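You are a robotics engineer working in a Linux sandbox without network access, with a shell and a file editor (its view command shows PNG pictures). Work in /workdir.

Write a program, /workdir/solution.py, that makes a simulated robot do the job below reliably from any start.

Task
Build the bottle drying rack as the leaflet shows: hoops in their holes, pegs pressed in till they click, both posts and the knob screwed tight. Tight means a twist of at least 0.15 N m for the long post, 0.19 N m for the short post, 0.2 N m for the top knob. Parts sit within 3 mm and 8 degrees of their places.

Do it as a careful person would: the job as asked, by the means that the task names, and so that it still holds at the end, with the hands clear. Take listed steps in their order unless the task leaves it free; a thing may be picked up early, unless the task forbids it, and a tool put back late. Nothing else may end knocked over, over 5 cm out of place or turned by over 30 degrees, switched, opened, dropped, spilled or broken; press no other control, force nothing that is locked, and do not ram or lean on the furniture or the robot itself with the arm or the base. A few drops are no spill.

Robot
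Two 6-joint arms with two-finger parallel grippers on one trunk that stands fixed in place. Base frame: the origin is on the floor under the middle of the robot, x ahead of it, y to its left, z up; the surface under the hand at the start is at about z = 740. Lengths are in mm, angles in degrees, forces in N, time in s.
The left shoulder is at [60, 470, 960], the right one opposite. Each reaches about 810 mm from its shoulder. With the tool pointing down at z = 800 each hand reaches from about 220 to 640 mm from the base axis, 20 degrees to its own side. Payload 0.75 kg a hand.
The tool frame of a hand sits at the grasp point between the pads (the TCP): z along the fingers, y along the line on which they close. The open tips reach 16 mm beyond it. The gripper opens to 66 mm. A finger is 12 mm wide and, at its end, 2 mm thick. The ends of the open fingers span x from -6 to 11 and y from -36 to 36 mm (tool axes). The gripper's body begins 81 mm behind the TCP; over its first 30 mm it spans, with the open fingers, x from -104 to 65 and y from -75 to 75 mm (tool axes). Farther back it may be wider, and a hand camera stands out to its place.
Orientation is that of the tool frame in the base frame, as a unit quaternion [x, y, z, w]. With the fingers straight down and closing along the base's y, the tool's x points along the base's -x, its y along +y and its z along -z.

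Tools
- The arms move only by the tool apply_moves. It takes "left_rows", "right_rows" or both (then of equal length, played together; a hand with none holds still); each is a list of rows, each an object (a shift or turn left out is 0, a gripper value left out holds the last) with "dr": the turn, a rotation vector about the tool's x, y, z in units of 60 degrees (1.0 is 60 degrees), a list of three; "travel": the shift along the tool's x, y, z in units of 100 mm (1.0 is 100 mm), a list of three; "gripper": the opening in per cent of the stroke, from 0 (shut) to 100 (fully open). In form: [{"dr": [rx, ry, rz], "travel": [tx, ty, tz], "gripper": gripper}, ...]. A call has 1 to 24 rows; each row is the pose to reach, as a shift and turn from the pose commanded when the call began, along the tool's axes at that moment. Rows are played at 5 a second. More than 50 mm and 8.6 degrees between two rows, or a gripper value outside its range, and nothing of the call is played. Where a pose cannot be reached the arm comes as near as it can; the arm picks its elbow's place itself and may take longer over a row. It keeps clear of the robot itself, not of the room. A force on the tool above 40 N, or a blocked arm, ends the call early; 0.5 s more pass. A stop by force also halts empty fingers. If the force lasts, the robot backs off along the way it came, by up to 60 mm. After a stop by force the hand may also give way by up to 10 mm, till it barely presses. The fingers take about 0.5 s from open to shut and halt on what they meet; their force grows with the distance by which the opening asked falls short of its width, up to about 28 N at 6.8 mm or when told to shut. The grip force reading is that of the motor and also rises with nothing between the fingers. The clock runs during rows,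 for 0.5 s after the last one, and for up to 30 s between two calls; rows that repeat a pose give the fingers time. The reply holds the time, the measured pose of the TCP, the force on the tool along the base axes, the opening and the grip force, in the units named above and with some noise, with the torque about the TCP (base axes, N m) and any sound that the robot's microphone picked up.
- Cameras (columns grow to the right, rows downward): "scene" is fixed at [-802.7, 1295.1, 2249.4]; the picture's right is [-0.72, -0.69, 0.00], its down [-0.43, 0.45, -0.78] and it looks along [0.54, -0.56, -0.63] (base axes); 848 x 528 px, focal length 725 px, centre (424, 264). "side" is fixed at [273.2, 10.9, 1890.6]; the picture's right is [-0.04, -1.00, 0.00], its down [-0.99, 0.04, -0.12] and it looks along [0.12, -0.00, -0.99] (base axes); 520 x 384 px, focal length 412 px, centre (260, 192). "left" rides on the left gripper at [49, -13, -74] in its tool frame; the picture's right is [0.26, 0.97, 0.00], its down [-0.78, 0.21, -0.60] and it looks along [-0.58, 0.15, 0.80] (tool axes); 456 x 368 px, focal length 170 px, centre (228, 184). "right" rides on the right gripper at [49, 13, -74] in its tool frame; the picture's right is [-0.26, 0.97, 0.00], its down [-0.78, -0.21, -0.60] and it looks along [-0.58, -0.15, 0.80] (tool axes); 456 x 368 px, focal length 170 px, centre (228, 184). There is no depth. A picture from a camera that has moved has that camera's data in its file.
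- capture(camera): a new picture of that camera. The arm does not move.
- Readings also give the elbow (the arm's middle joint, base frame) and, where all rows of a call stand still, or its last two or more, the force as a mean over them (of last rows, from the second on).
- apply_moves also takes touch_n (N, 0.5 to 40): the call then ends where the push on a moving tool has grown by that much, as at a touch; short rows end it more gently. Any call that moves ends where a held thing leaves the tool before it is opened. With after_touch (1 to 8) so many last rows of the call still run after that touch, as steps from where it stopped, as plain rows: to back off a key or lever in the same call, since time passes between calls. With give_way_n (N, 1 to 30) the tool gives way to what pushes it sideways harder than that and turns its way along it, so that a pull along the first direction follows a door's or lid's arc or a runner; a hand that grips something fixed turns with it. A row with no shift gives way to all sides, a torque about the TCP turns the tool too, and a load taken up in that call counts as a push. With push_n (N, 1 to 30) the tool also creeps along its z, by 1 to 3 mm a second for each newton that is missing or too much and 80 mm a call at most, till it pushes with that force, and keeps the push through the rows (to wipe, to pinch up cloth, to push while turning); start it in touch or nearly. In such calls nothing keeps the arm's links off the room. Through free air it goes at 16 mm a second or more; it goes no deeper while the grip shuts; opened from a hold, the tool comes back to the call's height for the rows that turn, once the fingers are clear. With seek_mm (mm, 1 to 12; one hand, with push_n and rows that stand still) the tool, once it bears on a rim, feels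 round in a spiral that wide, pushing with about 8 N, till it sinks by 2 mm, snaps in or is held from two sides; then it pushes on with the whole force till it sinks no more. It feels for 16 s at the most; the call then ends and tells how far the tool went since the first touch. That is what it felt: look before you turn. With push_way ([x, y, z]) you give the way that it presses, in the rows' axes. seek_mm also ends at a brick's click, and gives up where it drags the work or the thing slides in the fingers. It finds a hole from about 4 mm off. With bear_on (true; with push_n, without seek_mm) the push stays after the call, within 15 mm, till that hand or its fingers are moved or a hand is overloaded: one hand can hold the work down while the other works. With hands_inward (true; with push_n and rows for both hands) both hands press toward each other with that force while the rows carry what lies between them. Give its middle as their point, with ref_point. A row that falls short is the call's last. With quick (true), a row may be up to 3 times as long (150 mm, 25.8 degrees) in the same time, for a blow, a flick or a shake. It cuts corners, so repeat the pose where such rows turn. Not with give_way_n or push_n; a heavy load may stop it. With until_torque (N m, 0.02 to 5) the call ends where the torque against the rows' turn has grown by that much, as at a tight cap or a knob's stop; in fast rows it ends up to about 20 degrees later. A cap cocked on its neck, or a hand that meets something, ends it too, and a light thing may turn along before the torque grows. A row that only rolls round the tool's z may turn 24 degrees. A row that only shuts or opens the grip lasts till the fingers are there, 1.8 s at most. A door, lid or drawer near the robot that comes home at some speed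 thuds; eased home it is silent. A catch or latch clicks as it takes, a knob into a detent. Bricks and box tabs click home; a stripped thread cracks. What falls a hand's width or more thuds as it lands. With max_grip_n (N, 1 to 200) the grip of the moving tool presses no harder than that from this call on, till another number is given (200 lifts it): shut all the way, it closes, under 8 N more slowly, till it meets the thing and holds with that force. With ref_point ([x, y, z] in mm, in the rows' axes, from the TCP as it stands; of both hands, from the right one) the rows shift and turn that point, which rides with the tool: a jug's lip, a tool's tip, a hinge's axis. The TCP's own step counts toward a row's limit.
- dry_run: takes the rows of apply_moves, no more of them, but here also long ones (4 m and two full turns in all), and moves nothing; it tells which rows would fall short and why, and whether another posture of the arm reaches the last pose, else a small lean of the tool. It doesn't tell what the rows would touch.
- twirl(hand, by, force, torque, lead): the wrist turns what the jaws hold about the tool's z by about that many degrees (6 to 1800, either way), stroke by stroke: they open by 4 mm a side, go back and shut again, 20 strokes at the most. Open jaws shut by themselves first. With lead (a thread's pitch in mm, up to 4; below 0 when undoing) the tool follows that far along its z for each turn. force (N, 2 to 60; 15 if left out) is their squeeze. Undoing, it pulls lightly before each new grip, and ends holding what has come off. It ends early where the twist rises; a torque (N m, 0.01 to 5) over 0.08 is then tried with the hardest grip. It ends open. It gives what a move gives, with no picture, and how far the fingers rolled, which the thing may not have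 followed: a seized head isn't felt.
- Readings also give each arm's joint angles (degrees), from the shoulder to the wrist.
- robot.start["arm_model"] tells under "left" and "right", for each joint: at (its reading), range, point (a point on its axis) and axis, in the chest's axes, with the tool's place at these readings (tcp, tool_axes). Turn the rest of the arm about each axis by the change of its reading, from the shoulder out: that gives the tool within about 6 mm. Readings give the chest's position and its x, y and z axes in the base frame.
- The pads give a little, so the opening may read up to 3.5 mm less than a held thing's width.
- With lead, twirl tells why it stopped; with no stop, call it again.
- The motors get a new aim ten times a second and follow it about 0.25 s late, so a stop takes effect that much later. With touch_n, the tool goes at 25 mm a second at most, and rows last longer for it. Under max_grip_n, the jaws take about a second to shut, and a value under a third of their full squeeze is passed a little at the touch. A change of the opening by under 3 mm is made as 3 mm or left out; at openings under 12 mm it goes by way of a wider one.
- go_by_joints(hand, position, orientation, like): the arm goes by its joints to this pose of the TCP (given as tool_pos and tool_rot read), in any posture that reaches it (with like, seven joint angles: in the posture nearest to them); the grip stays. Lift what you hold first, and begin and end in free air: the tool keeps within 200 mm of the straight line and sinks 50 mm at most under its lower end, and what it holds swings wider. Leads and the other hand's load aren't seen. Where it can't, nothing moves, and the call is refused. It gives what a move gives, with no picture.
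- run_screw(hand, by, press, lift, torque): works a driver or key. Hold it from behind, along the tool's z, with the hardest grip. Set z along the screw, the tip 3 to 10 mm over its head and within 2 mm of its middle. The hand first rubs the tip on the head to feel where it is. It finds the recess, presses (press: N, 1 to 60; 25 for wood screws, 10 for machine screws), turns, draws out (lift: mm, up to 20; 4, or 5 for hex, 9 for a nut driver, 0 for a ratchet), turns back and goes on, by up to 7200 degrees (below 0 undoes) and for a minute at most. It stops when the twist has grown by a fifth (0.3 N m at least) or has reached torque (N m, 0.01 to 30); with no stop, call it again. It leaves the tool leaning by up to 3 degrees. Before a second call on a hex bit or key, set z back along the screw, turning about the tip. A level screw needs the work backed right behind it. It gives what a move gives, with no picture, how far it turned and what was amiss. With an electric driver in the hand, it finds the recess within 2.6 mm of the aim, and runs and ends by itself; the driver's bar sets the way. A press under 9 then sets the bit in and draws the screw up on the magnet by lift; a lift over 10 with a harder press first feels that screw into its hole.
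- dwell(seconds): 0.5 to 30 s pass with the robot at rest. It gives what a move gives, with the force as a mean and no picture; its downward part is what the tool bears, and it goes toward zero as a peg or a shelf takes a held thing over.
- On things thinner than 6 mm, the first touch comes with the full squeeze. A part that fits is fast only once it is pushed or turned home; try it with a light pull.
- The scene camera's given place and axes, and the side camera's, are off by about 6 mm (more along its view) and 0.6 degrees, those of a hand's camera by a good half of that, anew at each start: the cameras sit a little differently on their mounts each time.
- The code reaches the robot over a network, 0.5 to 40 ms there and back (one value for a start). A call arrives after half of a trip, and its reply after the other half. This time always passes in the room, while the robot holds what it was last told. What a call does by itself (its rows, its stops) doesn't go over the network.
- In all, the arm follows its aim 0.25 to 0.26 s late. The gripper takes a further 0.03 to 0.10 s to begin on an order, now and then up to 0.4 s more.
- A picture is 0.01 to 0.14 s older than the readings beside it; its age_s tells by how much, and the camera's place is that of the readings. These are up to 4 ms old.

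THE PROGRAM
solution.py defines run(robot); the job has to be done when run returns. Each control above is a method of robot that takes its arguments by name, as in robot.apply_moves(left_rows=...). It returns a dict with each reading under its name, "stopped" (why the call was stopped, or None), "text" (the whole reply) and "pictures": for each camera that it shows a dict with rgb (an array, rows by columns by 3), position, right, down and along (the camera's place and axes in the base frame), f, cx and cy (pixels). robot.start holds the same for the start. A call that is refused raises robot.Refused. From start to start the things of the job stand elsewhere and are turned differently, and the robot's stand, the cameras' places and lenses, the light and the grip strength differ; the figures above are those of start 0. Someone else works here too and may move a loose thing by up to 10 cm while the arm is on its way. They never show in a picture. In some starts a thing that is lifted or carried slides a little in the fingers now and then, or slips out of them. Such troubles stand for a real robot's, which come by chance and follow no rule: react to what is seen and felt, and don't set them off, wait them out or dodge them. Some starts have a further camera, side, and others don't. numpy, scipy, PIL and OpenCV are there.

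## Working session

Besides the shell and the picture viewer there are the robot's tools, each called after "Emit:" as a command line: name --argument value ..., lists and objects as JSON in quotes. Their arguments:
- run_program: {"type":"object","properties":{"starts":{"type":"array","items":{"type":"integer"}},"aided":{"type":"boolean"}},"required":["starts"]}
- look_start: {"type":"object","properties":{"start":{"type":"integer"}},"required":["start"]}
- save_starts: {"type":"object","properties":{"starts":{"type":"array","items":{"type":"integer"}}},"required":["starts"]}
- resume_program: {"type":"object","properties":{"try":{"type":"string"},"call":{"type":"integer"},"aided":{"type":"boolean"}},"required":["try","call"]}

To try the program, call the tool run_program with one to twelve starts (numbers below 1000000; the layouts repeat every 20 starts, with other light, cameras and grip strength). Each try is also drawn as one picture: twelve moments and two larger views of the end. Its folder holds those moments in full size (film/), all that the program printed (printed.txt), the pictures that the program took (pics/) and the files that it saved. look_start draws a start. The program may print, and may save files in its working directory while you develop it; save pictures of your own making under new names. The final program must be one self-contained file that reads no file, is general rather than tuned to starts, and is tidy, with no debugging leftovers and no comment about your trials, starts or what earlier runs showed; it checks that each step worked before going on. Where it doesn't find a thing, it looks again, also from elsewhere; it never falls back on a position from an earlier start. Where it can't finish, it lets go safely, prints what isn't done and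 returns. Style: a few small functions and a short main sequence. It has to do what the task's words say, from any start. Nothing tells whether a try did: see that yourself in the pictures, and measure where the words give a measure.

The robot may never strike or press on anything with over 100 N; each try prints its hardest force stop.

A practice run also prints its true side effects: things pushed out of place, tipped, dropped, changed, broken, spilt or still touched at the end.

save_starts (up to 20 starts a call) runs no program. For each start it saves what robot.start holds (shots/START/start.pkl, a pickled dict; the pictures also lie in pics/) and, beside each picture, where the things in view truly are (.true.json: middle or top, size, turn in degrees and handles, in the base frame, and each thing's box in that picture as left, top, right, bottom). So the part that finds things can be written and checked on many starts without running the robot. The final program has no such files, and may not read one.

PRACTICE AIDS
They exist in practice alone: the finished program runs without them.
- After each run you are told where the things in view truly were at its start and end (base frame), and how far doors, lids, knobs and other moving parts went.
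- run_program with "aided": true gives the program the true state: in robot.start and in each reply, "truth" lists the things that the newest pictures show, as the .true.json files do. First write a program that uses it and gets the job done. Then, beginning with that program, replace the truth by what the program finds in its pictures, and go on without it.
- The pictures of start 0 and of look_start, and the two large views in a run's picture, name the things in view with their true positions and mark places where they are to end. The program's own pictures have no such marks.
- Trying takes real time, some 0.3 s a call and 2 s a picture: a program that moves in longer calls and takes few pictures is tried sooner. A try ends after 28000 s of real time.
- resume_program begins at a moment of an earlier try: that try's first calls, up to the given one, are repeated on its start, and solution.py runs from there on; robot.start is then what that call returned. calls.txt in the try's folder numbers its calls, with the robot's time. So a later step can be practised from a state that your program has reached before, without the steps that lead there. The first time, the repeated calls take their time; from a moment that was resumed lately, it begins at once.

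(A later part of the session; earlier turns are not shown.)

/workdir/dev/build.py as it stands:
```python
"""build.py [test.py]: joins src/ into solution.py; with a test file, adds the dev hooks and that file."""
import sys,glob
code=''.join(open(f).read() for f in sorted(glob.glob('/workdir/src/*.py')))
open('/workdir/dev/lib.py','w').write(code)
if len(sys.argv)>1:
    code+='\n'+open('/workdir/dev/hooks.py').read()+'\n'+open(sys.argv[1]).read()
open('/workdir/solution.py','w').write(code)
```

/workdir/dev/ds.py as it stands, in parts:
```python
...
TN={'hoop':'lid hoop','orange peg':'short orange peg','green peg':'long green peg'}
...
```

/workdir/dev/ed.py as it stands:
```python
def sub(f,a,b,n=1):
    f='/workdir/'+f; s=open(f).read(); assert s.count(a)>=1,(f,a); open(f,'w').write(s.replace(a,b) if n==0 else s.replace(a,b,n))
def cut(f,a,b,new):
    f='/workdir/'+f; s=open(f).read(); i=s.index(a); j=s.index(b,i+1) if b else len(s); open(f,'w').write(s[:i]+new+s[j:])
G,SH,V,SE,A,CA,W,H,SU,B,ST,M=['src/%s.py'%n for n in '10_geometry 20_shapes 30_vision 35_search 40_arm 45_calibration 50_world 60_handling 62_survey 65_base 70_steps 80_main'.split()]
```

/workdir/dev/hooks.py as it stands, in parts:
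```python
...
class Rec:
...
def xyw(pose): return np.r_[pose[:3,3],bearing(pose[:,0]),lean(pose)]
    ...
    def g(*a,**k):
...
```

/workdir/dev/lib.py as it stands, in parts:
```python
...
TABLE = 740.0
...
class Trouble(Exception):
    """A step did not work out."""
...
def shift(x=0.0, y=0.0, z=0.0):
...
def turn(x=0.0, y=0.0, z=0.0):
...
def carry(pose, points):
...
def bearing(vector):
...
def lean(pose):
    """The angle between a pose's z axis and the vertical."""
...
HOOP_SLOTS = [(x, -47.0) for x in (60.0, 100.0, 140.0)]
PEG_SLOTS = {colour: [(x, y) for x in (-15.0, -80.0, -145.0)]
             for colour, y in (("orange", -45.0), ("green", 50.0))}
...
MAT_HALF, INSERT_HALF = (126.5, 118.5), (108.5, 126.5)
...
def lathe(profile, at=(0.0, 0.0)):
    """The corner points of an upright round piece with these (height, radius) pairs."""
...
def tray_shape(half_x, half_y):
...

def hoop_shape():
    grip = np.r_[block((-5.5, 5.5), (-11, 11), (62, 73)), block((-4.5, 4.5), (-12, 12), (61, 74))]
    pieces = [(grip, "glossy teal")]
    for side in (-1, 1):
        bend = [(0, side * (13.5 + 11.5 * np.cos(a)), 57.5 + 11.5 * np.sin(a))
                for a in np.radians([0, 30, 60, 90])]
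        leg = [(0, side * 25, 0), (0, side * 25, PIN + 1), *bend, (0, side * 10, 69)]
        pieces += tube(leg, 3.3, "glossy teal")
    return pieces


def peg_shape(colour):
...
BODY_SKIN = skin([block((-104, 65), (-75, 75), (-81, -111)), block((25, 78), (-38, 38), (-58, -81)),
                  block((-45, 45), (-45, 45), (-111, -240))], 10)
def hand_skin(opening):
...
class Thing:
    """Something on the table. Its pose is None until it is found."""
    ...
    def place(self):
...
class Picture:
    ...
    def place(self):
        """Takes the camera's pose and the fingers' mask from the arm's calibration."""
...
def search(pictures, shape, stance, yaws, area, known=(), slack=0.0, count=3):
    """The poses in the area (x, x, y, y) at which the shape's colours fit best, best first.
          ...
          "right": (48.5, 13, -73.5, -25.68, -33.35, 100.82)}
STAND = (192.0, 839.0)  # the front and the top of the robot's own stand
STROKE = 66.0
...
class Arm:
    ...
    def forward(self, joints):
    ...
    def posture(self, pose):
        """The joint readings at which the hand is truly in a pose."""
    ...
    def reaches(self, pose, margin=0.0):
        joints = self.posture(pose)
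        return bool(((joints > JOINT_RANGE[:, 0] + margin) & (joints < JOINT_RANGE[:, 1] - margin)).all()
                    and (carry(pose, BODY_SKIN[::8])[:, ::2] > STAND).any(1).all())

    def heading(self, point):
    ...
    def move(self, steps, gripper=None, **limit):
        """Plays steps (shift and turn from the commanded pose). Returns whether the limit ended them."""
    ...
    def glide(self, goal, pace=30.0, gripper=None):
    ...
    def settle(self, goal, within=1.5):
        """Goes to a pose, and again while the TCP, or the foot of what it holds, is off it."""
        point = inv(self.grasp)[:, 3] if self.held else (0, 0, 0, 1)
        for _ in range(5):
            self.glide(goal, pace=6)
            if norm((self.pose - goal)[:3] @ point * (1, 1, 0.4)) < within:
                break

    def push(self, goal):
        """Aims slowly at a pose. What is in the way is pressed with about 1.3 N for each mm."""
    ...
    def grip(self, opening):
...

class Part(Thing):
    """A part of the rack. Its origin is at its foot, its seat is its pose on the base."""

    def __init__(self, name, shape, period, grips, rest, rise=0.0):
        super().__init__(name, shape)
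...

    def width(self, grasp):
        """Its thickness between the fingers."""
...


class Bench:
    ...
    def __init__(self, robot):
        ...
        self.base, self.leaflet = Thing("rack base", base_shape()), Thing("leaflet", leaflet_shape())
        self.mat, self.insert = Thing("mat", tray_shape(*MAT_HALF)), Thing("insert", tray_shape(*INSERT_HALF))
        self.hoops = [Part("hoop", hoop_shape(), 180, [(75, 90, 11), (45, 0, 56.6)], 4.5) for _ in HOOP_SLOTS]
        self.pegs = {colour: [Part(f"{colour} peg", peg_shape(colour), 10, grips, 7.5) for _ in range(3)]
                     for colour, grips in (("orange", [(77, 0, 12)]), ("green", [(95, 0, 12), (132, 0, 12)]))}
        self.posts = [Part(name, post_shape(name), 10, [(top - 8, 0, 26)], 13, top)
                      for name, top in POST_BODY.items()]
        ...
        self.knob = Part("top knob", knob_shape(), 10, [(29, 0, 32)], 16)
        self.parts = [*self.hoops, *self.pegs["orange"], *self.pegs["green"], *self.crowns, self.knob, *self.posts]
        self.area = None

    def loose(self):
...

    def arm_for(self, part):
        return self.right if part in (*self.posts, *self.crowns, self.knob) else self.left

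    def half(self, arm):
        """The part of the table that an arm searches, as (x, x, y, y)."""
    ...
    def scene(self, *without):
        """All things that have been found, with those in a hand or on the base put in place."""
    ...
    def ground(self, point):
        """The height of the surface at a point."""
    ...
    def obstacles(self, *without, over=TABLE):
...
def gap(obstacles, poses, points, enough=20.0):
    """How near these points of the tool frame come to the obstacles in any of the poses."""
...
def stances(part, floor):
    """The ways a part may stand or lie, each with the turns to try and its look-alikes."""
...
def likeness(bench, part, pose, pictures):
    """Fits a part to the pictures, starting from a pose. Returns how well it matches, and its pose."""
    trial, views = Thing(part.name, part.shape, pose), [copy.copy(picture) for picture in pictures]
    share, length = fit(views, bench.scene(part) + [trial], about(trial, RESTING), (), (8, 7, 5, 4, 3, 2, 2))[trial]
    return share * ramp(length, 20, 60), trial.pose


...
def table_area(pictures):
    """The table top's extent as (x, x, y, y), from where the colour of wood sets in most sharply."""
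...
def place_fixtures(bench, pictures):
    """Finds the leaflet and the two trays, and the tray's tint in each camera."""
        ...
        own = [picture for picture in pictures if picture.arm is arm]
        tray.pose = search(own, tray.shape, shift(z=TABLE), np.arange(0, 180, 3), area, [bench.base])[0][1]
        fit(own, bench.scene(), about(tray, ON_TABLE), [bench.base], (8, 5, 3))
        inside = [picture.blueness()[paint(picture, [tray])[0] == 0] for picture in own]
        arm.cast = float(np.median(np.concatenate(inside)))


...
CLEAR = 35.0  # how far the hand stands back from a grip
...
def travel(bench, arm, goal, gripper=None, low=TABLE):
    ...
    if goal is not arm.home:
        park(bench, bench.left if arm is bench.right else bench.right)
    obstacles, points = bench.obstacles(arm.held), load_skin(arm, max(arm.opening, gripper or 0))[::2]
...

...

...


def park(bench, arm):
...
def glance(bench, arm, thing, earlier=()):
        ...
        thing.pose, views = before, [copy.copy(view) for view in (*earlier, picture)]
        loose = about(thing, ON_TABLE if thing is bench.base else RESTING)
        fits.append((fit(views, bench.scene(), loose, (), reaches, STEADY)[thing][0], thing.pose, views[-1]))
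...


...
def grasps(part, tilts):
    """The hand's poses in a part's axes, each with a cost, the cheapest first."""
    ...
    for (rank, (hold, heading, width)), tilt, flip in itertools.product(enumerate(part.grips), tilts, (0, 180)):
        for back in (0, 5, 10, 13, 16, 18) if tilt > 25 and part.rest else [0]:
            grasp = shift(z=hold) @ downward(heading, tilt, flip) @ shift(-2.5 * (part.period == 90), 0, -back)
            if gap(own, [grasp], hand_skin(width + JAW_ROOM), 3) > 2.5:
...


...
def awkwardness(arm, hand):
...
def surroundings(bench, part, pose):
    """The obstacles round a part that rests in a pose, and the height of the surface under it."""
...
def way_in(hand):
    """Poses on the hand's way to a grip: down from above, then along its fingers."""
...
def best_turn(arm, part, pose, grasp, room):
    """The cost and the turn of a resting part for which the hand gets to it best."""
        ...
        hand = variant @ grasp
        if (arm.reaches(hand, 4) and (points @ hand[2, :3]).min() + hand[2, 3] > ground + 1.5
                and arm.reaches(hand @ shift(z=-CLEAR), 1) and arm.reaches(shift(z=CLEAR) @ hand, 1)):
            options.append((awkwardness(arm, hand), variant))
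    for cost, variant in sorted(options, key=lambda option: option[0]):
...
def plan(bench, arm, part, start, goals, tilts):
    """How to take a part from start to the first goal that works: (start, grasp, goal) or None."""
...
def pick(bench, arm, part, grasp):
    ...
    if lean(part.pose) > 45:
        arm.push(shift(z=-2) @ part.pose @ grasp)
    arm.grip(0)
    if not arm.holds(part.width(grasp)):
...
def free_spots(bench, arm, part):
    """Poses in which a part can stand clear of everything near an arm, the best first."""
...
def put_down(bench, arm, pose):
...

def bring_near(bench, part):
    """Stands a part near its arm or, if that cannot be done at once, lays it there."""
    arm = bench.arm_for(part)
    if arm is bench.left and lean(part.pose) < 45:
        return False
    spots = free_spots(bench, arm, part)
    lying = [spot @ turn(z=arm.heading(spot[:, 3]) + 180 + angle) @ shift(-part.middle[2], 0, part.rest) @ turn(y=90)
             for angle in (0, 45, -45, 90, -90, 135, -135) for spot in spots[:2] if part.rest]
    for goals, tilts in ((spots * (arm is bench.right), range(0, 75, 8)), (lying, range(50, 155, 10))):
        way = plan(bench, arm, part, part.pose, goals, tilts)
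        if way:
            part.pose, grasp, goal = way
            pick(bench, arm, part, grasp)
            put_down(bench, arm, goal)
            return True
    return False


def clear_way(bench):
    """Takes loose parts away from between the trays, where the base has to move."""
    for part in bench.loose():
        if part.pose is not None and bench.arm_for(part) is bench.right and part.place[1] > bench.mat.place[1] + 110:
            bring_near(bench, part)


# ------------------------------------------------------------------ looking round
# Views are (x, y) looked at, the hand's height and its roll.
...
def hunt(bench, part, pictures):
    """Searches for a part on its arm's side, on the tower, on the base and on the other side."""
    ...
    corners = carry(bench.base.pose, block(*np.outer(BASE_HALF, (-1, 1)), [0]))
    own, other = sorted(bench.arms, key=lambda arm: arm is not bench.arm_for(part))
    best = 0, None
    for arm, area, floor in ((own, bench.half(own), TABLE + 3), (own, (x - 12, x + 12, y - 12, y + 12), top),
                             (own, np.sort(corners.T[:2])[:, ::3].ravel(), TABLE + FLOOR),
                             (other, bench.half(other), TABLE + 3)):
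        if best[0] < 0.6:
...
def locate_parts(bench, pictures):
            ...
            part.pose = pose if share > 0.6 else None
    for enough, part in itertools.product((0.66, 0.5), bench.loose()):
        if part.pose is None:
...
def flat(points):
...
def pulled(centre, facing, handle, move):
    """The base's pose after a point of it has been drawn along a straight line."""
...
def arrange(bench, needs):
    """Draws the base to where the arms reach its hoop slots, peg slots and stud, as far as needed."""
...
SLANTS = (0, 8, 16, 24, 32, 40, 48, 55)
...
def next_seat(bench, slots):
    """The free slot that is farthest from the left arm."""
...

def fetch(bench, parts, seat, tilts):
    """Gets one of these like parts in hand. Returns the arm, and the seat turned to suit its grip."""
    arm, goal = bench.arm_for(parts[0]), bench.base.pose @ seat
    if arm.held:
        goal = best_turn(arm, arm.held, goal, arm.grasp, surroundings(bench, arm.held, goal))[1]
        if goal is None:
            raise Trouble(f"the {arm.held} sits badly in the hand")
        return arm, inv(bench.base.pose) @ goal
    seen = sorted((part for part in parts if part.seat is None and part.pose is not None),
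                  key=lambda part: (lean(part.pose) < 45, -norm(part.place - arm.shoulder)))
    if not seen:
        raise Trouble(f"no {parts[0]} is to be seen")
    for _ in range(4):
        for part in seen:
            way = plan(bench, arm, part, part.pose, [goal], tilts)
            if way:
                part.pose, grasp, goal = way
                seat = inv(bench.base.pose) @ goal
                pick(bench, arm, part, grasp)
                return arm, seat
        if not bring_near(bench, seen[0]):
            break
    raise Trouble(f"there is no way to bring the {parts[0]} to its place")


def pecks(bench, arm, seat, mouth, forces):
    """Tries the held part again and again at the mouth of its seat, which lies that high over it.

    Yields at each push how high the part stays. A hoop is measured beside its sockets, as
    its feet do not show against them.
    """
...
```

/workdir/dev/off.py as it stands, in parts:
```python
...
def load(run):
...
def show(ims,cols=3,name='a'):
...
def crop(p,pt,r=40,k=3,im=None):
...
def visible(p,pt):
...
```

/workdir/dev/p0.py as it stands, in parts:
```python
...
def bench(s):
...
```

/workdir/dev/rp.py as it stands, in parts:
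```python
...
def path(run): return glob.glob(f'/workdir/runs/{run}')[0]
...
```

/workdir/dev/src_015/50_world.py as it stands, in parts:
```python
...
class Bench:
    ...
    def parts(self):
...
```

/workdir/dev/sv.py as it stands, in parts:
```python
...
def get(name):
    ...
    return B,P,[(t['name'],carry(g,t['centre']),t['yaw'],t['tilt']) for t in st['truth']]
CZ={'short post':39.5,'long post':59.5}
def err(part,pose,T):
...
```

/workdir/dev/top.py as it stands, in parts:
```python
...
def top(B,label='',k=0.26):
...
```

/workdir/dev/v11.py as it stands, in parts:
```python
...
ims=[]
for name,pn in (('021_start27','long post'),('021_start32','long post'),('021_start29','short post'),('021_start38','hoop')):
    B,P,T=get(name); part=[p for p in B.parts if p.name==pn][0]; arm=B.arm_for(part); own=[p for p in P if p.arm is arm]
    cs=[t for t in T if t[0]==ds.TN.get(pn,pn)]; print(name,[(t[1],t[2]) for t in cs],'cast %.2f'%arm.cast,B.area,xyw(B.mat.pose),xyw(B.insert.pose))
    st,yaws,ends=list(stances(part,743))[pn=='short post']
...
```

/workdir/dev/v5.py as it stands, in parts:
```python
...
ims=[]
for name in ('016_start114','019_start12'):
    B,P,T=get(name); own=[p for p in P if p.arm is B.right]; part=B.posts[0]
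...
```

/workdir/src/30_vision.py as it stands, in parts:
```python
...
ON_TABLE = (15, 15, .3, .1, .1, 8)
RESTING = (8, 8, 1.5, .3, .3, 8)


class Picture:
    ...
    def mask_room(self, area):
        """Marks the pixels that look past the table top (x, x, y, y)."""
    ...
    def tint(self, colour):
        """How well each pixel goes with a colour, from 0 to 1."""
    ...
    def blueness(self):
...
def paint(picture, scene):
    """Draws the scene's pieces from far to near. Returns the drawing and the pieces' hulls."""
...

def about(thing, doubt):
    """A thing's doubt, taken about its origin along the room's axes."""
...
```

```bash
cd /workdir/dev && cat > e.py <<'E'
from ed import *
sub(A,'STAND = (192.0, 839.0)','STAND = (195.0, 842.0)')
sub(A,'(carry(pose, BODY_SKIN[::8])[:, ::2] > STAND)','(carry(self.forward(joints), BODY_SKIN[::8])[:, ::2] > STAND)')
sub(A,'''        for _ in range(5):
            self.glide(goal, pace=6)
            if norm((self.pose - goal)[:3] @ point * (1, 1, 0.4)) < within:
                break
''','''        for tries in range(5):
            self.glide(goal, pace=6)
            miss = (self.pose - goal)[:3] @ point
            if norm(miss * (1, 1, 0.4)) < within:
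                break
            if tries and norm(miss) > 7:
                raise Trouble(f"the {self.name} hand is held up")
''')
sub(SH,'''def hoop_shape():''','''def insert_shape():
    sleeves = itertools.product((-70, 0, 70), (-95, -45, 25, 95))
    return tray_shape(*INSERT_HALF) + [(lathe([(6, 7), (18, 7)], at), "slate") for at in sleeves]


def hoop_shape():''')
sub(W,'Thing("insert", tray_shape(*INSERT_HALF))','Thing("insert", insert_shape())')
sub(W,'search(own, tray.shape, shift(z=TABLE), np.arange(0, 180, 3)','search(own, tray.shape[:1], shift(z=TABLE), np.arange(-180, 0, 3)')
sub(W,'paint(picture, [tray])[0] == 0]','np.isin(paint(picture, [tray])[0], range(len(tray.shape)))]') if 0 else None
sub(W,'''[picture.blueness()[paint(picture, [tray])[0] == 0] for picture in own]''','''[picture.blueness()[(paint(picture, [tray])[0] >= 0) & ~picture.blind] for picture in own]''')
sub(V,'RESTING = (8, 8, 1.5, .3, .3, 8)\n','STANDING = (8, 8, 1.5, .3, .3, 8)\nLYING = (8, 8, 4, 4, 4, 8)\n')
cut(V,'def about(thing',None,'''def about(thing, doubt=None):
    """A thing's doubt, taken about its origin along the room's axes. A part's goes by its stance."""
    return {thing: (shift(*thing.place), doubt or (LYING if lean(thing.pose) > 45 else STANDING))}


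''')
sub(W,'about(trial, RESTING)','about(trial)')
sub(H,'about(thing, ON_TABLE if thing is bench.base else RESTING)','about(thing, ON_TABLE if thing is bench.base else None)')
E
python3 e.py; cd ..; python3 dev/build.py dev/t0.py; cd dev; cat > w6.py <<'E'
from sv import *
ims=[]
for name,pn in (('019_start12','long post'),('021_start27','long post'),('021_start29','short post')):
    B,P,T=get(name); B.area=table_area(P); place_fixtures(B,P)
    for p in P: p.mask_room(B.area)
    for part in (*B.crowns,B.knob): part.pose=hunt(B,part,P)[1]
    part=[p for p in B.parts if p.name==pn][0]; arm=B.arm_for(part); own=[p for p in P if p.arm is arm]
    cs=[t for t in T if t[0]==ds.TN.get(pn,pn)]; print(name,[(t[1],t[2]) for t in cs],'cast %.2f'%arm.cast,xyw(B.insert.pose))
    st,yaws,ends=list(stances(part,743))[pn=='short post']
    for s,pose in search(own,part.shape,st,yaws,B.half(arm),B.scene(part),count=5 if 'long' in pn else 3): print('  %.2f'%s,xyw(pose),['%.2f'%likeness(B,part,shift(z=2)@pose@e,own)[0] for e in ends])
    c=cs[0][1]
    for p in [p for p in own if visible(p,c)][-4:]:
        ims+=[crop(p,c,45,2),crop(p,c,45,2,np.repeat(p.tint(part.shape[0][1])[...,None]*255,3,2))]
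    ims+=[np.zeros((5,5))]*(-len(ims)%8)
show(ims,8)
E
python3 w6.py
```

```text
019_start12 [(array([ 482.6, -291.9,  804. ]), -90.0)] cast -0.02 [378.  328.5 740.6 -94.3   0.1]
  0.77 [ 478. -299.  743.    0.    0.] ['0.57']
  0.63 [304. -35. 743.   0.   0.] ['0.19']
  0.59 [325. -20. 743.   0.   0.] ['0.27']
  0.48 [ 484. -323.  743.    0.    0.] ['0.27']
  0.41 [ 481. -275.  743.    0.    0.] ['0.29']
021_start27 [(array([ 522.1, -353.7,  804. ]), -90.0)] cast 0.11 [426.5 285.1 739.6 -84.    0. ]
  0.62 [ 344. -155.  743.    0.    0.] ['0.28']
  0.60 [ 533. -347.  743.    0.    0.] ['0.70']
  0.56 [ 323. -167.  743.    0.    0.] ['0.33']
  0.47 [ 680. -323.  743.    0.    0.] ['0.34']
  0.41 [ 353. -374.  743.    0.    0.] ['0.30']
021_start29 [(array([ 466.3, -486.5,  758. ]), 126.0)] cast -0.00 [436.5 279.7 740.2 -93.5   0.1]
  0.94 [ 452.2 -514.4  756.    56.    90. ] ['0.49', '0.46', '0.34', '0.41', '0.53', '0.37']
  0.84 [ 473.4 -489.8  756.  -128.    90. ] ['0.45', '0.48', '0.25', '0.50', '0.48', '0.57']
  0.73 [ 464.4 -491.1  756.    40.    90. ] ['0.21', '0.40', '0.15', '0.42', '0.22', '0.52']
```

View /workdir/view/a.png

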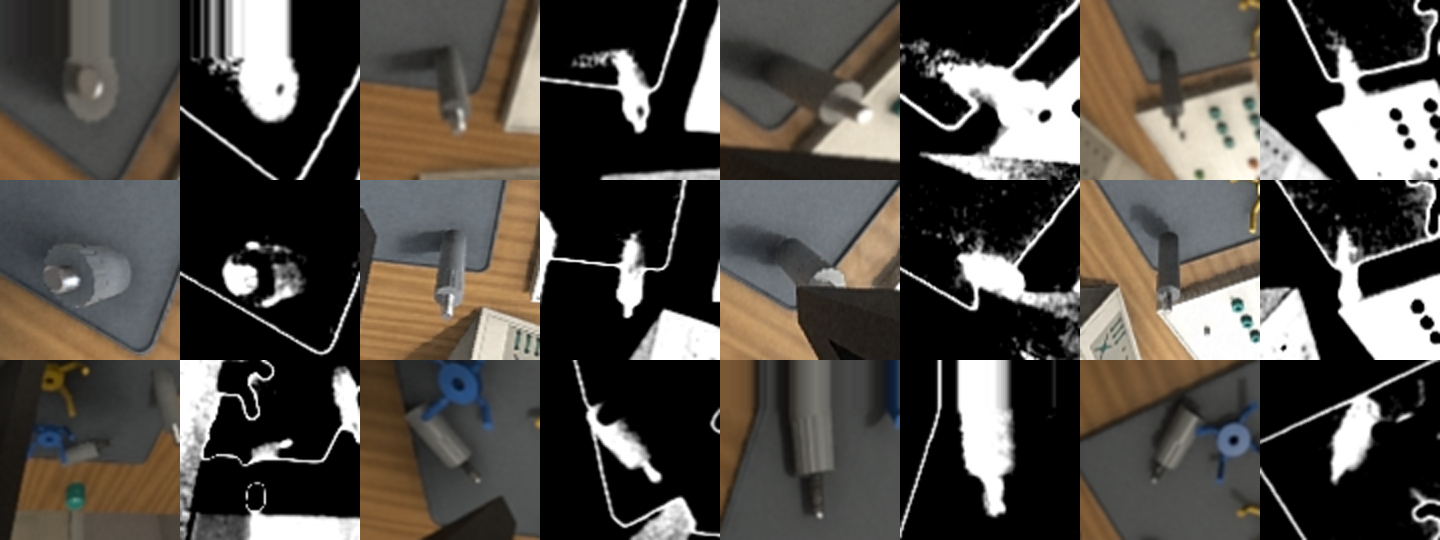

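```bash
cd /workdir/dev && cat > e.py <<'E'
from ed import *
sub(SU,'(0.66, 0.5)','(0.66, 0.42)')
sub(W,'''        self.pegs = {colour: [Part(f"{colour} peg", peg_shape(colour), 10, grips, 7.5) for _ in range(3)]
                     for colour, grips in (("orange", [(77, 0, 12)]), ("green", [(95, 0, 12), (132, 0, 12)]))}
''','''        self.pegs = {colour: [Part(f"{colour} peg", peg_shape(colour), 10, [(hold, 0, 12) for hold in holds], 7)
                              for _ in slots] for (colour, slots), holds in zip(PEG_SLOTS.items(), PEG_HOLDS)}
''')
sub(W,'''class Part(Thing):''','''PEG_HOLDS = (77, 55, 33), (95, 132, 68, 40)


class Part(Thing):''')
sub(W,'''    def arm_for(self, part):
        return self.right if part in (*self.posts, *self.crowns, self.knob) else self.left
''','''    def arms_for(self, part):
        """Both arms, first the one on whose side such a part is laid out."""
        return self.arms if part in (*self.posts, *self.crowns, self.knob) else self.arms[::-1]
''')
sub(SU,'''    own, other = sorted(bench.arms, key=lambda arm: arm is not bench.arm_for(part))
''','''    own, other = bench.arms_for(part)
''')
sub(H,'''        for back in (0, 5, 10, 13, 16, 18) if tilt > 25 and part.rest else [0]:
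''','''        for back in (0, 5, 9, 12, 15) if tilt > 25 and part.rest else [0] * (rank < 2):
''')
sub(H,'''options.append((awkwardness(arm, hand), variant))''','''options.append((awkwardness(arm, hand) + 12 * abs(hand[2, 1]), variant))''')
sub(H,'''+ hand[2, 3] > ground + 1.5''','''+ hand[2, 3] > ground''')
sub(H,'''        arm.push(shift(z=-2) @ part.pose @ grasp)
''','''        arm.push(shift(z=-5) @ part.pose @ grasp)
''')
cut(H,'def bring_near','def clear_way','''def bring_near(bench, part):
    """Stands a part near an arm or, if that cannot be done at once, lays it there. Returns whether it could."""
    for arm in bench.arms_for(part):
        spots = free_spots(bench, arm, part)
        lying = [spot @ turn(z=arm.heading(spot[:, 3]) + 180 + angle) @ shift(-part.middle[2], 0, part.rest) @ turn(y=90)
                 for angle in (0, 45, -45, 90, -90, 135, -135) for spot in spots[:2] if part.rest]
        for goals, tilts in ((spots * (part.girth > 10 and part not in bench.hoops), range(0, 75, 8)),
                             (lying * int(lean(part.pose) > 45), range(50, 145, 10))):
            way = plan(bench, arm, part, part.pose, goals, tilts)
            if way:
                part.pose, grasp, goal = way
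                pick(bench, arm, part, grasp)
                put_down(bench, arm, goal)
                return True
    return False


''')
E
python3 e.py; grep -n "arm_for" ../src/*; cat top.py p0.py
```

```text
../src/60_handling.py:259:        if part.pose is not None and bench.arm_for(part) is bench.right and part.place[1] > bench.mat.place[1] + 110:
../src/70_steps.py:27:    arm, goal = bench.arm_for(parts[0]), bench.base.pose @ seat
from p0 import *
COL={'white':(230,230,230),'slate':(70,80,100),'paper':(200,200,160),'teal':(0,170,170),'green':(0,200,0),'orange':(255,120,0),'yellow':(255,220,0),'blue':(40,80,255),'grey':(255,0,255),'steel':(255,150,255),'glossy teal':(0,255,255)}
def top(B,label='',k=0.26):
    im=np.full((int(640*k),int(1300*k),3),(120,85,50),np.uint8)
    px=lambda p: np.c_[(650-p[:,1])*k,(780-p[:,0])*k]
    im[int((780-B.area[0])*k):]=30
    for t in B.scene():
        for pts,c in t.shape:
            q=carry(t.pose,pts); cv2.fillConvexPoly(im,cv2.convexHull((px(q)*16).astype(np.int32)),COL[c],cv2.LINE_AA,4)
    for sh,r in (((60,470),570),((60,-470),530)):
        cv2.circle(im,tuple(px(np.array([sh]))[0].astype(int)),int(r*k),(255,255,255),1)
    cv2.putText(im,label,(3,14),0,.5,(255,255,0),1)
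    return im
if __name__=='__main__':
    show([top(bench(s),str(s)) for s in range(20)],4)
from ds import *
def bench(s):
    f=f'/workdir/dev/cache/start{s}.pkl'
    if not os.path.exists(f):
        C=pickle.load(open(f'/workdir/runs/{runname(s)}log.pkl','rb')); st={k:v for k,v in C[-1][2].items() if k!='pictures'}; pickle.dump({**{k:v for k,v in C[0][2].items() if k!='pictures'},**st},open(f,'wb'))
    class R: start=pickle.load(open(f,'rb'))
    B=Bench(R); cal,poses,B.area=pickle.load(open(f'/workdir/dev/cache/cal{s}.pkl','rb'))
    for a,c in zip((B.left,B.right),cal): a.offsets,a.mount,a.cast=c
    for t,p in zip((B.base,B.leaflet,B.mat,B.insert),poses): t.pose=p
    for p,q in zip(B.parts,pickle.load(open(f'/workdir/dev/cache/parts{s}.pkl','rb'))): p.pose=q
    return B
if __name__=='__main__':
  for s in range(20):
    B=bench(s); pts=np.concatenate([carry(t.pose,t.skin) for t in (B.mat,B.insert,B.leaflet)]); pts=pts[pts[:,2]<770][::3]; ob=pts[:,0]+1j*pts[:,1]; ob=ob[abs(ob.imag)<420]
    X,Y,W=np.meshgrid(np.arange(280,600,10),np.arange(-140,200,10),np.arange(-270,-30,6)); c=(X+1j*Y).ravel(); u=np.exp(1j*np.radians(W.ravel()))
    SL,SR=60+470j,60-470j
    pg=np.max([abs(c+u*complex(*p)-SL)-(660 if k=='orange' else 650) for k in PEG_SLOTS for p in PEG_SLOTS[k]],0)
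    hp=np.max([np.minimum(abs(c+u*(complex(*p)+85j)-SL),abs(c+u*(complex(*p)-85j)-SL))-575 for p in HOOP_SLOTS],0)
    sd=abs(c+u*complex(*STUD)-SR)-530
    edge=np.min([(c+u*complex(a*180,b*90)).real for a in(-1,1) for b in(-1,1)],0)-B.area[0]
    out=''
    for name,cost in (('all',np.max([pg,hp,sd*2],0)),('h+p',np.maximum(pg,hp)),('p+t',np.maximum(pg,sd*2))):
        for i in np.argsort(cost+1e3*(edge<5)):
            l=(ob-c[i])/u[i]
            if np.maximum(abs(l.real)-180,abs(l.imag)-90).min()>10: break
        out+=' | %s %4.0f (%d,%d,%d) sd%4.0f'%(name,cost[i],c[i].real,c[i].imag,np.angle(u[i],1),sd[i])
    print('%2d'%s,xyw(B.base.pose)[[0,1,3]].round(),out)
```

```bash
cd /workdir/dev && cat > e.py <<'E'
from ed import *
sub(W,'''        self.parts = [*self.hoops, *self.pegs["orange"], *self.pegs["green"], *self.crowns, self.knob, *self.posts]
''','''        self.tower = [*self.crowns, self.knob, *self.posts]
        self.parts = [*self.hoops, *self.pegs["orange"], *self.pegs["green"], *self.tower]
''')
sub(W,'''        """Both arms, first the one on whose side such a part is laid out."""
        return self.arms if part in (*self.posts, *self.crowns, self.knob) else self.arms[::-1]
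''','''        """The arms that can set a part, first the one on whose side it is laid out."""
        return [self.right] if part in self.tower else [self.left, self.right]

    def other(self, arm):
        return self.left if arm is self.right else self.right
''')
sub(SU,'''    own, other = bench.arms_for(part)
    best = 0, None
''','''    own, best = bench.arms_for(part)[0], (0, None)
''')
sub(SU,'(other, bench.half(other), TABLE + 3)','(bench.other(own), bench.half(bench.other(own)), TABLE + 3)')
sub(H,'park(bench, bench.left if arm is bench.right else bench.right)','park(bench, bench.other(arm))')
sub(H,'spots * (part.girth > 10 and part not in bench.hoops)','spots * (part in bench.tower)')
cut(H,'def clear_way',None,'''def clear_way(bench):
    """Takes loose parts away from between the trays, where the base has to move."""
    for part in bench.loose():
        if part.pose is not None and bench.mat.place[1] + 110 < carry(part.pose, part.middle)[1] < bench.insert.place[1] - 110:
            bring_near(bench, part)


''')
cut(ST,'def fetch','def pecks','''def fetch(bench, parts, seat, tilts):
    """Gets one of these like parts in hand. Returns the arm, and the seat turned to suit its grip."""
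    goal = bench.base.pose @ seat
    for arm in bench.arms:
        if arm.held:
            goal = best_turn(arm, arm.held, goal, arm.grasp, surroundings(bench, arm.held, goal))[1]
            if goal is None or arm.held not in parts:
                raise Trouble(f"the {arm.held} cannot be set as it is held")
            return arm, inv(bench.base.pose) @ goal
    seen = sorted((part for part in parts if part.seat is None and part.pose is not None),
                  key=lambda part: (lean(part.pose) < 45, -norm(part.place - bench.left.shoulder)))
    if not seen:
        raise Trouble(f"no {parts[0]} is to be seen")
    for _ in range(4):
        for part in seen:
            for arm in bench.arms_for(part):
                way = plan(bench, arm, part, part.pose, [goal], tilts)
                if way:
                    part.pose, grasp, goal = way
                    seat = inv(bench.base.pose) @ goal
                    pick(bench, arm, part, grasp)
                    return arm, seat
            if (part is seen[-1] or bench.ground(carry(part.pose, part.middle)) > TABLE + 5) and bring_near(bench, part):
                break
        else:
            break
    raise Trouble(f"there is no way to bring the {parts[0]} to its place")


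''')
E
python3 e.py; cd ..; python3 dev/build.py dev/t0.py; cd dev; cat > p3.py <<'E'
"""dry run of the planner with a random lying peg/hoop: p3.py seed n"""
from top import *
import lib
def fake_pick(b,a,p,g):
    a.held,a.grasp=p,g; OUT.append('%s%s%.0f/%d'%(a.name[0].upper(),p.name[0],180-lean(g),carry(g,(0,0,10))[2])) if p is LOST else None
def fake_put(b,a,pose):
    a.held.pose=pose; OUT.append('>%s'%('up' if lean(pose)<5 else 'LY')) if a.held is LOST else None; a.held=None
def fake_drag(b,a,g,m):
    c,u=pulled(flat(b.base.place),flat(b.base.pose[:,0]),flat(carry(g,(3,0,12))),m); b.base.pose=shift(c.real,c.imag,740)@turn(z=np.angle(u,1))
lib.pick,lib.put_down,lib.drag=fake_pick,fake_put,fake_drag
lib.travel=lambda *a,**k:None
def drop(B,p,seat):
    a=p.place[:2]; b=(B.base.pose@seat)[:2,3]
    for _ in range(999):
        c=a+(b-a)*rng.uniform(0,.7)+rng.normal(0,45,2); z=B.ground(np.r_[c,0])
        pose=shift(*c,z+p.rest+.5)@turn(z=rng.uniform(0,360))@shift(-p.middle[2])@turn(y=90); pts=carry(pose,p.skin)
        if pts[:,0].min()>B.area[0] and B.obstacles(p,over=z).query(pts)[0].min()>2.5 and min(B.ground(q) for q in pts[::40])>z-10 and max(B.ground(q) for q in pts[::40])<z+6: p.pose=pose; return 'z%d'%(z-740)
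def step(B,parts,seat,tilts,n,k):
    global LOST
    arrange(B,n)
    if k==K:
        LOST=max((p for p in parts if p.seat is None),key=lambda p:norm(p.place-B.left.shoulder)); OUT.append(drop(B,LOST,seat())+' %s %s'%(LOST.name[0],np.r_[carry(LOST.pose,LOST.middle)[:2],bearing(LOST.pose[:,2])].round()))
    a,seat=fetch(B,parts,seat(),tilts); p=a.held; a.held=None; p.seat=seat
ims=[]
for seed in range(int(sys.argv[1]),int(sys.argv[1])+int(sys.argv[2])):
    rng=np.random.default_rng(seed); s=seed%20; K=rng.integers(9); LOST=None
    f=f'cache/arr{s}.pkl'; B=bench(s); B.insert.pose=B.insert.pose@turn(z=180*(B.insert.pose[1,0]>0)); OUT=[]; t0=time.time(); k=0
    if not os.path.exists(f): arrange(B,(1,.25,.25)); pickle.dump([t.pose for t in (B.base,*B.parts)],open(f,'wb'))
    for t,p in zip((B.base,*B.parts),pickle.load(open(f,'rb'))): t.pose=p
    try:
        for slot in HOOP_SLOTS: step(B,B.hoops,lambda:next_seat(B,HOOP_SLOTS),SLANTS,(1,.25,.25),k); k+=1
        for c in PEG_SLOTS:
            for slot in PEG_SLOTS[c]:
                if LOST is None or LOST.seat is None: step(B,B.pegs[c],lambda:next_seat(B,PEG_SLOTS[c]),SLANTS,(0,1,.7),k); k+=1
    except Trouble as e: OUT.append('TROUBLE '+str(e)[:14]); ims.append(top(B,str(seed),.4))
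    print('%2d k%d'%(seed,K),' '.join(OUT),'%ds'%(time.time()-t0),flush=True)
if ims: show(ims,3,'p%s'%sys.argv[1])
E
export OMP_NUM_THREADS=1; (timeout 560 python3 p3.py 0 20 > /tmp/a0 2>&1 &  timeout 560 python3 p3.py 30 20 > /tmp/a1 2>&1; wait); cat /tmp/a0 /tmp/a1
```

```text
 0 k7 z5 g [520. 246.  10.] Lg90/132 >LY Lg55/134 4s
 1 k4 z5 o [425. 322. -90.] Lo55/79 4s
 2 k7 z0 g [ 549.  180. -153.] Lg55/42 8s
 3 k7 z5 g [397. 199. -96.] Lg90/40 >LY Lg55/134 15s
 4 k6 z5 g [362. 276. -11.] Lg55/97 2s
 5 k6 z18 g [365.  66. -72.] Rg55/134 4s
 6 k4 z5 o [ 338.  257. -117.] Lo48/80 2s
 7 k8 z5 g [479. 257. -73.] Lg55/70 4s
 8 k6 z0 g [592.  26.  32.] TROUBLE there is no wa 16s
 9 k3 z5 o [ 363.  194. -102.] Lo55/57 6s
10 k6 z5 g [ 422.  223. -175.] Lg100/94 >LY Lg55/97 6s
11 k1 z5 h [312. 319. 127.] TROUBLE there is no wa 0s
12 k5 z5 o [353. 434. 169.] Lo100/76 >LY Lo55/79 3s
13 k8 z0 g [543. 195.  28.] TROUBLE there is no wa 4s
14 k1 z0 h [ 330.  142. -129.] Lh90/45 >LY Lh90/45 >LY Lh90/45 >LY Lh90/45 >LY Lh90/45 >LY TROUBLE there is no wa 3s
15 k8 z5 g [535. 438. 165.] Lg55/134 2s
16 k4 z5 o [ 512.  291. -136.] Lo55/79 4s
17 k6 z0 g [ 451.  133. -175.] Lg100/94 >LY Lg55/97 7s
18 k8 z5 g [434. 323. -28.] Lg48/94 1s
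19 k5 z5 o [477. 241. 112.] TROUBLE there is no wa 5s
30 k0 z0 h [252. 165. -78.] TROUBLE there is no wa 2s
31 k4 z5 o [ 415.  355. -116.] TROUBLE there is no wa 6s
32 k7 z5 g [ 444.  253. -113.] Lg55/42 4s
33 k7 z5 g [517. 269. 144.] Lg55/70 4s
34 k0 z0 h [363. 217. 140.] Lh90/45 >LY Lh90/45 >LY Lh90/45 >LY Lh90/45 >LY Lh90/45 >LY TROUBLE there is no wa 6s
35 k0 z18 h [418. -31.  28.] Rh100/44 >LY Rh90/45 >LY Rh90/45 >LY Rh90/45 >LY Rh90/45 >LY TROUBLE there is no wa 5s
36 k3 z5 o [ 498.  228. -123.] Lo55/56 7s
37 k1 z0 h [234. 131. 115.] TROUBLE there is no wa 2s
38 k2 z5 h [320. 339. -95.] Lh80/45 >LY Lh90/45 >LY Lh90/45 >LY Lh90/45 >LY TROUBLE there is no wa 1s
39 k8 z5 g [ 529.  242. -151.] Lg55/134 6s
40 k5 z5 o [ 416.  306. -111.] Lo55/35 1s
41 k5 z5 o [411. 344. -54.] Lo55/78 4s
42 k0 z5 h [361. 196. -87.] Lh60/47 >LY Lh48/46 1s
43 k4 z5 o [ 410.  235. -149.] Lo55/57 9s
44 k6 z0 g [471. 259.  -8.] Lg90/132 >LY Lg55/97 4s
45 k8 z5 g [513. 217. 147.] Lg55/134 4s
46 k4 z5 o [449. 339. -24.] Lo90/33 >LY Lo55/79 4s
47 k0 z0 h [ 319.  126. -175.] TROUBLE there is no wa 0s
48 k1 z0 h [400.  75.  90.] Lh90/45 >LY Lh90/45 >LY Lh90/45 >LY Lh90/45 >LY TROUBLE there is no wa 1s
49 k0 z0 h [ 336.  137. -177.] TROUBLE there is no wa 3s
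```

```bash
cd /workdir/dev && cat > p4.py <<'E'
from top import *
for s in range(20):
    B=bench(s); B.insert.pose=B.insert.pose@turn(z=180*(B.insert.pose[1,0]>0))
    for t,p in zip((B.base,*B.parts),pickle.load(open(f'cache/arr{s}.pkl','rb'))): t.pose=p
    out='%2d %s'%(s,xyw(B.base.pose)[[0,1,3]].round())
    for h in B.hoops:
        seat=next_seat(B,HOOP_SLOTS); goal=B.base.pose@seat; room=surroundings(B,h,goal); out+=' |'
        for a in (B.left,B.right):
            ok=sorted({'%.0f%s'%(180-lean(g),'f'*int(g[1,1]<0)) for c,g in grasps(h,SLANTS+(62,70)) if h.width(g)>20 and best_turn(a,h,goal,g,room)[1] is not None})
            out+=' %s:%s'%(a.name[0],','.join(ok))
        h.seat=seat
    print(out)
E
python3 p4.py
```

```text
 0 [ 424.   24. -114.] | l:16,16f,24,24f,32,32f,40,40f,48,48f,55,55f,62 r:0,0f,16,16f,24,24f,32f,8,8f | l:16,16f,24,24f,32,32f,40,40f,48,48f,55,55f,8,8f r:0,0f,16,16f,24,24f,48,8,8f | l:0,0f,16,16f,24,24f,32,32f,40,40f,48,48f,55,62,8,8f r:0,0f,16,24f,32f,8,8f
 1 [ 425.   53. -109.] | l:16,16f,24,24f,32,32f,40,40f,48,48f,55,55f,62,8,8f r:0,0f,16,16f,24,24f,48,48f,55,55f,8,8f | l:0,0f,16,16f,24,24f,32,32f,40,40f,48,48f,55,55f,8,8f r:0,0f,16,16f,24,24f,32,32f,48,48f,55,55f,8,8f | l:0,0f,16,16f,24,24f,32,32f,40,40f,48,48f,55,62,8,8f r:0,0f,16,16f,24f,32f,55f,8,8f
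 2 [ 375.  -33. -129.] | l:16,16f,24,24f,32,32f,40,40f,48,48f,55,55f,62 r:0,0f,16,16f,24f,32f,40f,48f,8,8f | l:16,16f,24,24f,32,32f,40,40f,48,48f,55,55f,8,8f r:0,0f,16,16f,24,24f,32f,8,8f | l:0,0f,16,16f,24,24f,32,32f,40,40f,48,48f,55,62,8,8f r:0,0f,16,16f,24f,8,8f
 3 [334. -96.  92.] | l:16,16f,24,24f,32,32f,40,40f,48,48f,55,55f,62,8,8f r:0,0f,16,16f,24,24f,32,32f,40,40f,48,48f,55,62,8,8f | l:0,0f,16,16f,24,24f,32,32f,40,40f,48,48f,55,55f,62,8,8f r:0,0f,16,16f,24,24f,32,32f,40,40f,48,48f,55,55f,8,8f | l:0,0f,16,16f,24,24f,32,32f,40,40f,48,55,8,8f r:16,16f,24f,32f,40f,48f,55f,8,8f
 4 [352.  51. -98.] | l:16,16f,24,24f,32,32f,40,40f,48,48f,55,55f,62,8,8f r:0,0f,16,16f,24,24f,32,32f,40,48,8,8f | l:0,0f,16,16f,24,24f,32,32f,40,40f,48,48f,55,55f,8,8f r:0,0f,16,16f,24,24f,32,32f,40,48,55,62,8,8f | l:0,0f,16,16f,24,24f,32,32f,40,40f,48,48f,55,62,8,8f r:0,0f,16,16f,24f,32f,40f,8,8f
 5 [ 463.  -14. -178.] | l:0,0f,16,16f,24,24f,32,32f,40,40f,48,48f,55,55f,62,8,8f r:16,16f,24,24f,32,32f,40,40f,48,48f,55,55f,62 | l:0,0f,16,16f,24,24f,32,32f,40,40f,48,55,8,8f r:0,0f,16,16f,24,24f,32,32f,40,40f,48,55,62,8,8f | l:0,0f,16,16f,24,24f,32,32f,8,8f r:0,0f,16,16f,24,24f,32,32f,40,8,8f
 6 [ 417.   -2. -123.] | l:16,16f,24,24f,32,32f,40,40f,48,48f,55,55f,62 r:0,0f,16,16f,24,24f,32f,8,8f | l:16,16f,24,24f,32,32f,40,40f,48,48f,55,55f,8,8f r:0,0f,16,16f,24,24f,8,8f | l:0,0f,16,16f,24,24f,32,32f,40,40f,48,48f,55,62,8,8f r:0,0f,16,8,8f
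 7 [ 452.  -13. -133.] | l:24,24f,32,32f,40,40f,48,48f,55,55f,62 r:0,0f,16,16f,24,24f,8,8f | l:16,16f,24,24f,32,32f,40,40f,48,48f,55,55f r:0,0f,16,16f,24,24f,8,8f | l:16,16f,24,24f,32,32f,40,40f,48,48f,55,62,8,8f r:0,0f,16,32f,8,8f
 8 [ 502.  -51. -159.] | l: r:0,0f,16,16f,24,24f,32,32f,40,40f,48,48f,55,55f,62,8,8f | l: r:0,0f,16,16f,24,24f,32,32f,40,40f,48,55,62,8,8f | l: r:0,0f,16,16f,24,24f,32,32f,40,48,8,8f
 9 [ 434.  -34. -133.] | l:32,32f,40,40f,48,48f,55,55f r:0,0f,16,16f,24,24f,32f,40f,8,8f | l:24,24f,32,32f,40,40f,48,48f,55,55f r:0,0f,16,16f,24,24f,8,8f | l:16,16f,24,24f,32,32f,40,40f,48,48f,55,62 r:0,0f,16,16f,24f,8,8f
10 [ 372.   13. -113.] | l:16,16f,24,24f,32,32f,40,40f,48,48f,55,55f,62,8,8f r:0,0f,16,16f,24f,32f,40f,8,8f | l:0,0f,16,16f,24,24f,32,32f,40,40f,48,48f,55,55f,8,8f r:0,0f,16,16f,24,24f,8,8f | l:0,0f,16,16f,24,24f,32,32f,40,40f,48,48f,55,62,8,8f r:0,0f,16,16f,8,8f
11 [ 355.   59. -100.] | l:0,0f,16,16f,24,24f,32,32f,40,40f,48,48f,55,55f,62,8,8f r:0,0f,16,16f,24,24f,32,32f,40,8,8f | l:0,0f,16,16f,24,24f,32,32f,40,40f,48,48f,55,55f,8,8f r:0,0f,16,16f,24,24f,32,32f,48,55,8,8f | l:0,0f,16,16f,24,24f,32,32f,40,40f,48,48f,55,62,8,8f r:0,0f,16,16f,24f,32f,48f,8,8f
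12 [ 333.   17. -107.] | l:16,16f,24,24f,32,32f,40,40f,48,48f,55,55f,8,8f r:0,0f,16,16f,24f,32f,40f,8,8f | l:0,0f,16,16f,24,24f,32,32f,40,40f,48,48f,55,55f,8,8f r:0,0f,16,16f,24,24f,32f,8,8f | l:0,0f,16,16f,24,24f,32,32f,40,40f,48,48f,55,62,8,8f r:0,0f,16,16f,24f,8,8f
13 [ 381.  -23. -125.] | l:16,16f,24,24f,32,32f,40,40f,48,48f,55,55f,62 r:0,0f,16,16f,24f,32f,40f,48f,8,8f | l:16,16f,24,24f,32,32f,40,40f,48,48f,55,55f,8,8f r:0,0f,16,16f,24f,32f,8,8f | l:0,0f,16,16f,24,24f,32,32f,40,40f,48,48f,55,62,8,8f r:0,0f,16,16f,24f,8,8f
14 [ 455.   22. -118.] | l:24,24f,32,32f,40,40f,48,48f,55,55f,62 r:0,0f,16,16f,24,24f,8,8f | l:16,16f,24,24f,32,32f,40,40f,48,48f,55,55f,8,8f r:0,0f,16,24,24f,8,8f | l:0,0f,16,16f,24,24f,32,32f,40,40f,48,48f,55,62,8,8f r:0,0f,16,32f,8
15 [ 392.   34. -107.] | l:16,16f,24,24f,32,32f,40,40f,48,48f,55,55f,62 r:0,0f,16,16f,24,24f,32,32f,48,8,8f | l:0,0f,16,16f,24,24f,32,32f,40,40f,48,48f,55,55f,8,8f r:0,0f,16,16f,24,24f,48,48f,8,8f | l:0,0f,16,16f,24,24f,32,32f,40,40f,48,48f,55,62,8,8f r:0,0f,16,16f,24f,32f,48f,8,8f
16 [ 478.  -19. -133.] | l: r:0,0f,16,16f,24,24f,8,8f | l: r:0,0f,16,16f,24,8,8f | l: r:0,0f,16,32f,8
17 [ 376.  -45. -132.] | l:24,24f,32,32f,40,40f,48,48f,55,55f,62 r:0,0f,16f,24f,32f,40f,48f,8,8f | l:16,16f,24,24f,32,32f,40,40f,48,48f,55,55f,8,8f r:0,0f,16,16f,24f,32f,40f,8,8f | l:0,0f,16,16f,24,24f,32,32f,40,40f,48,48f,55,62,8,8f r:0,0f,16,16f,24f,8,8f
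18 [ 357.   38. -103.] | l:16,16f,24,24f,32,32f,40,40f,48,48f,55,55f,62,8,8f r:0,0f,16,16f,24,24f,32f,40,40f,8,8f | l:0,0f,16,16f,24,24f,32,32f,40,40f,48,48f,55,55f,8,8f r:0,0f,16,16f,24,24f,8,8f | l:0,0f,16,16f,24,24f,32,32f,40,40f,48,48f,55,62,8,8f r:0,0f,16,16f,24f,32f,8,8f
19 [ 419.   -4. -123.] | l:24,24f,32,32f,40,40f,48,48f,55,55f,62 r:0,0f,16,16f,24,24f,32f,8,8f | l:16,16f,24,24f,32,32f,40,40f,48,48f,55,55f,8,8f r:0,0f,16,16f,24,24f,8,8f | l:0,0f,16,16f,24,24f,32,32f,40,40f,48,48f,55,62,8,8f r:0,0f,16,8,8f
```

```bash
cd /workdir/dev && cat > p5.py <<'E'
from top import *
s=14; B=bench(s); B.insert.pose=B.insert.pose@turn(z=180*(B.insert.pose[1,0]>0))
for t,p in zip((B.base,*B.parts),pickle.load(open(f'cache/arr{s}.pkl','rb'))): t.pose=p
h=B.hoops[0]; a=B.left
for spot in free_spots(B,a,h):
  pose=spot@turn(z=a.heading(spot[:,3])+180)@shift(-h.middle[2],0,h.rest)@turn(y=90); ob,gr=surroundings(B,h,pose); print(xyw(spot),gr)
  for c,g in grasps(h,(48,55)):
    if h.width(g)>20:
        hand=pose@g; pts=hand_skin(66)
        if g[1,1]>0 and carry(hand,pts)[:,2].min()>gr-1: print('  ',round(180-lean(g)),g[:3,3],a.posture(hand).round(),a.reaches(hand,4),a.reaches(hand@shift(z=-CLEAR),1),'low %.1f'%(carry(hand,pts)[:,2].min()-gr),'gap %.1f'%gap(ob,way_in(hand),pts,14))
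E
python3 p5.py
```

```text
[478.  596.5 740.    0.    0. ] 740.0
   48 [-8.9  0.  53. ] [  17.   42.  121. -177.   27.    1.] False False low 0.7 gap 5.9
   55 [-9.8  0.  51.9] [  17.   40.  117. -177.   14.    1.] False False low 0.5 gap 11.7
   48 [-11.1   0.   55. ] [ 17.  41. 122. 183.  27.   1.] False False low 2.9 gap 4.5
   55 [-12.3   0.   53.6] [  17.   39.  118. -177.   14.    1.] False False low 3.0 gap 14.0
[538.  576.5 740.    0.    0. ] 740.0
   48 [-8.9  0.  53. ] [  12.   46.  109. -177.   19.    1.] False False low 0.7 gap 4.3
   55 [-9.8  0.  51.9] [  12.   45.  105. -177.    7.    1.] False False low 0.5 gap 11.8
   48 [-11.1   0.   55. ] [ 12.  45. 110. 183.  19.   1.] False False low 2.9 gap 3.6
   55 [-12.3   0.   53.6] [  12.   44.  106. -177.    7.    1.] False False low 3.0 gap 11.7
[418.  596.5 740.    0.    0. ] 740.0
   48 [-8.9  0.  53. ] [ 19.  39. 133. 183.  36.   1.] False False low 0.7 gap 14.0
   55 [-9.8  0.  51.9] [  19.   36.  129. -177.   22.    1.] False False low 0.5 gap 14.0
   48 [-11.1   0.   55. ] [ 19.  38. 133. 183.  36.   1.] False False low 2.9 gap 14.0
   55 [-12.3   0.   53.6] [  19.   35.  130. -177.   22.    1.] False False low 3.0 gap 14.0
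[478.  536.5 740.    0.    0. ] 740.0
   48 [-8.9  0.  53. ] [   9.   41.  124. -177.   29.    1.] False False low 0.7 gap 1.0
   55 [-9.8  0.  51.9] [   9.   39.  120. -177.   16.    1.] False False low 0.5 gap 0.6
   48 [-11.1   0.   55. ] [   9.   40.  124. -177.   29.    1.] False False low 2.9 gap 0.8
   55 [-12.3   0.   53.6] [   9.   38.  121. -177.   16.    1.] False False low 3.0 gap 1.2
[598.  576.5 740.    0.    0. ] 740.0
   48 [-8.9  0.  53. ] [ 11.  51.  95. 183.  11.   1.] False False low 0.7 gap 4.8
   55 [-9.8  0.  51.9] [ 11.  51.  90.   3.   6. 181.] False False low 0.5 gap 11.6
   48 [-11.1   0.   55. ] [ 11.  51.  96. 183.  11.   1.] False False low 2.9 gap 3.3
   55 [-12.3   0.   53.6] [ 11.  50.  91.   3.   7. 181.] False False low 3.0 gap 14.0
```

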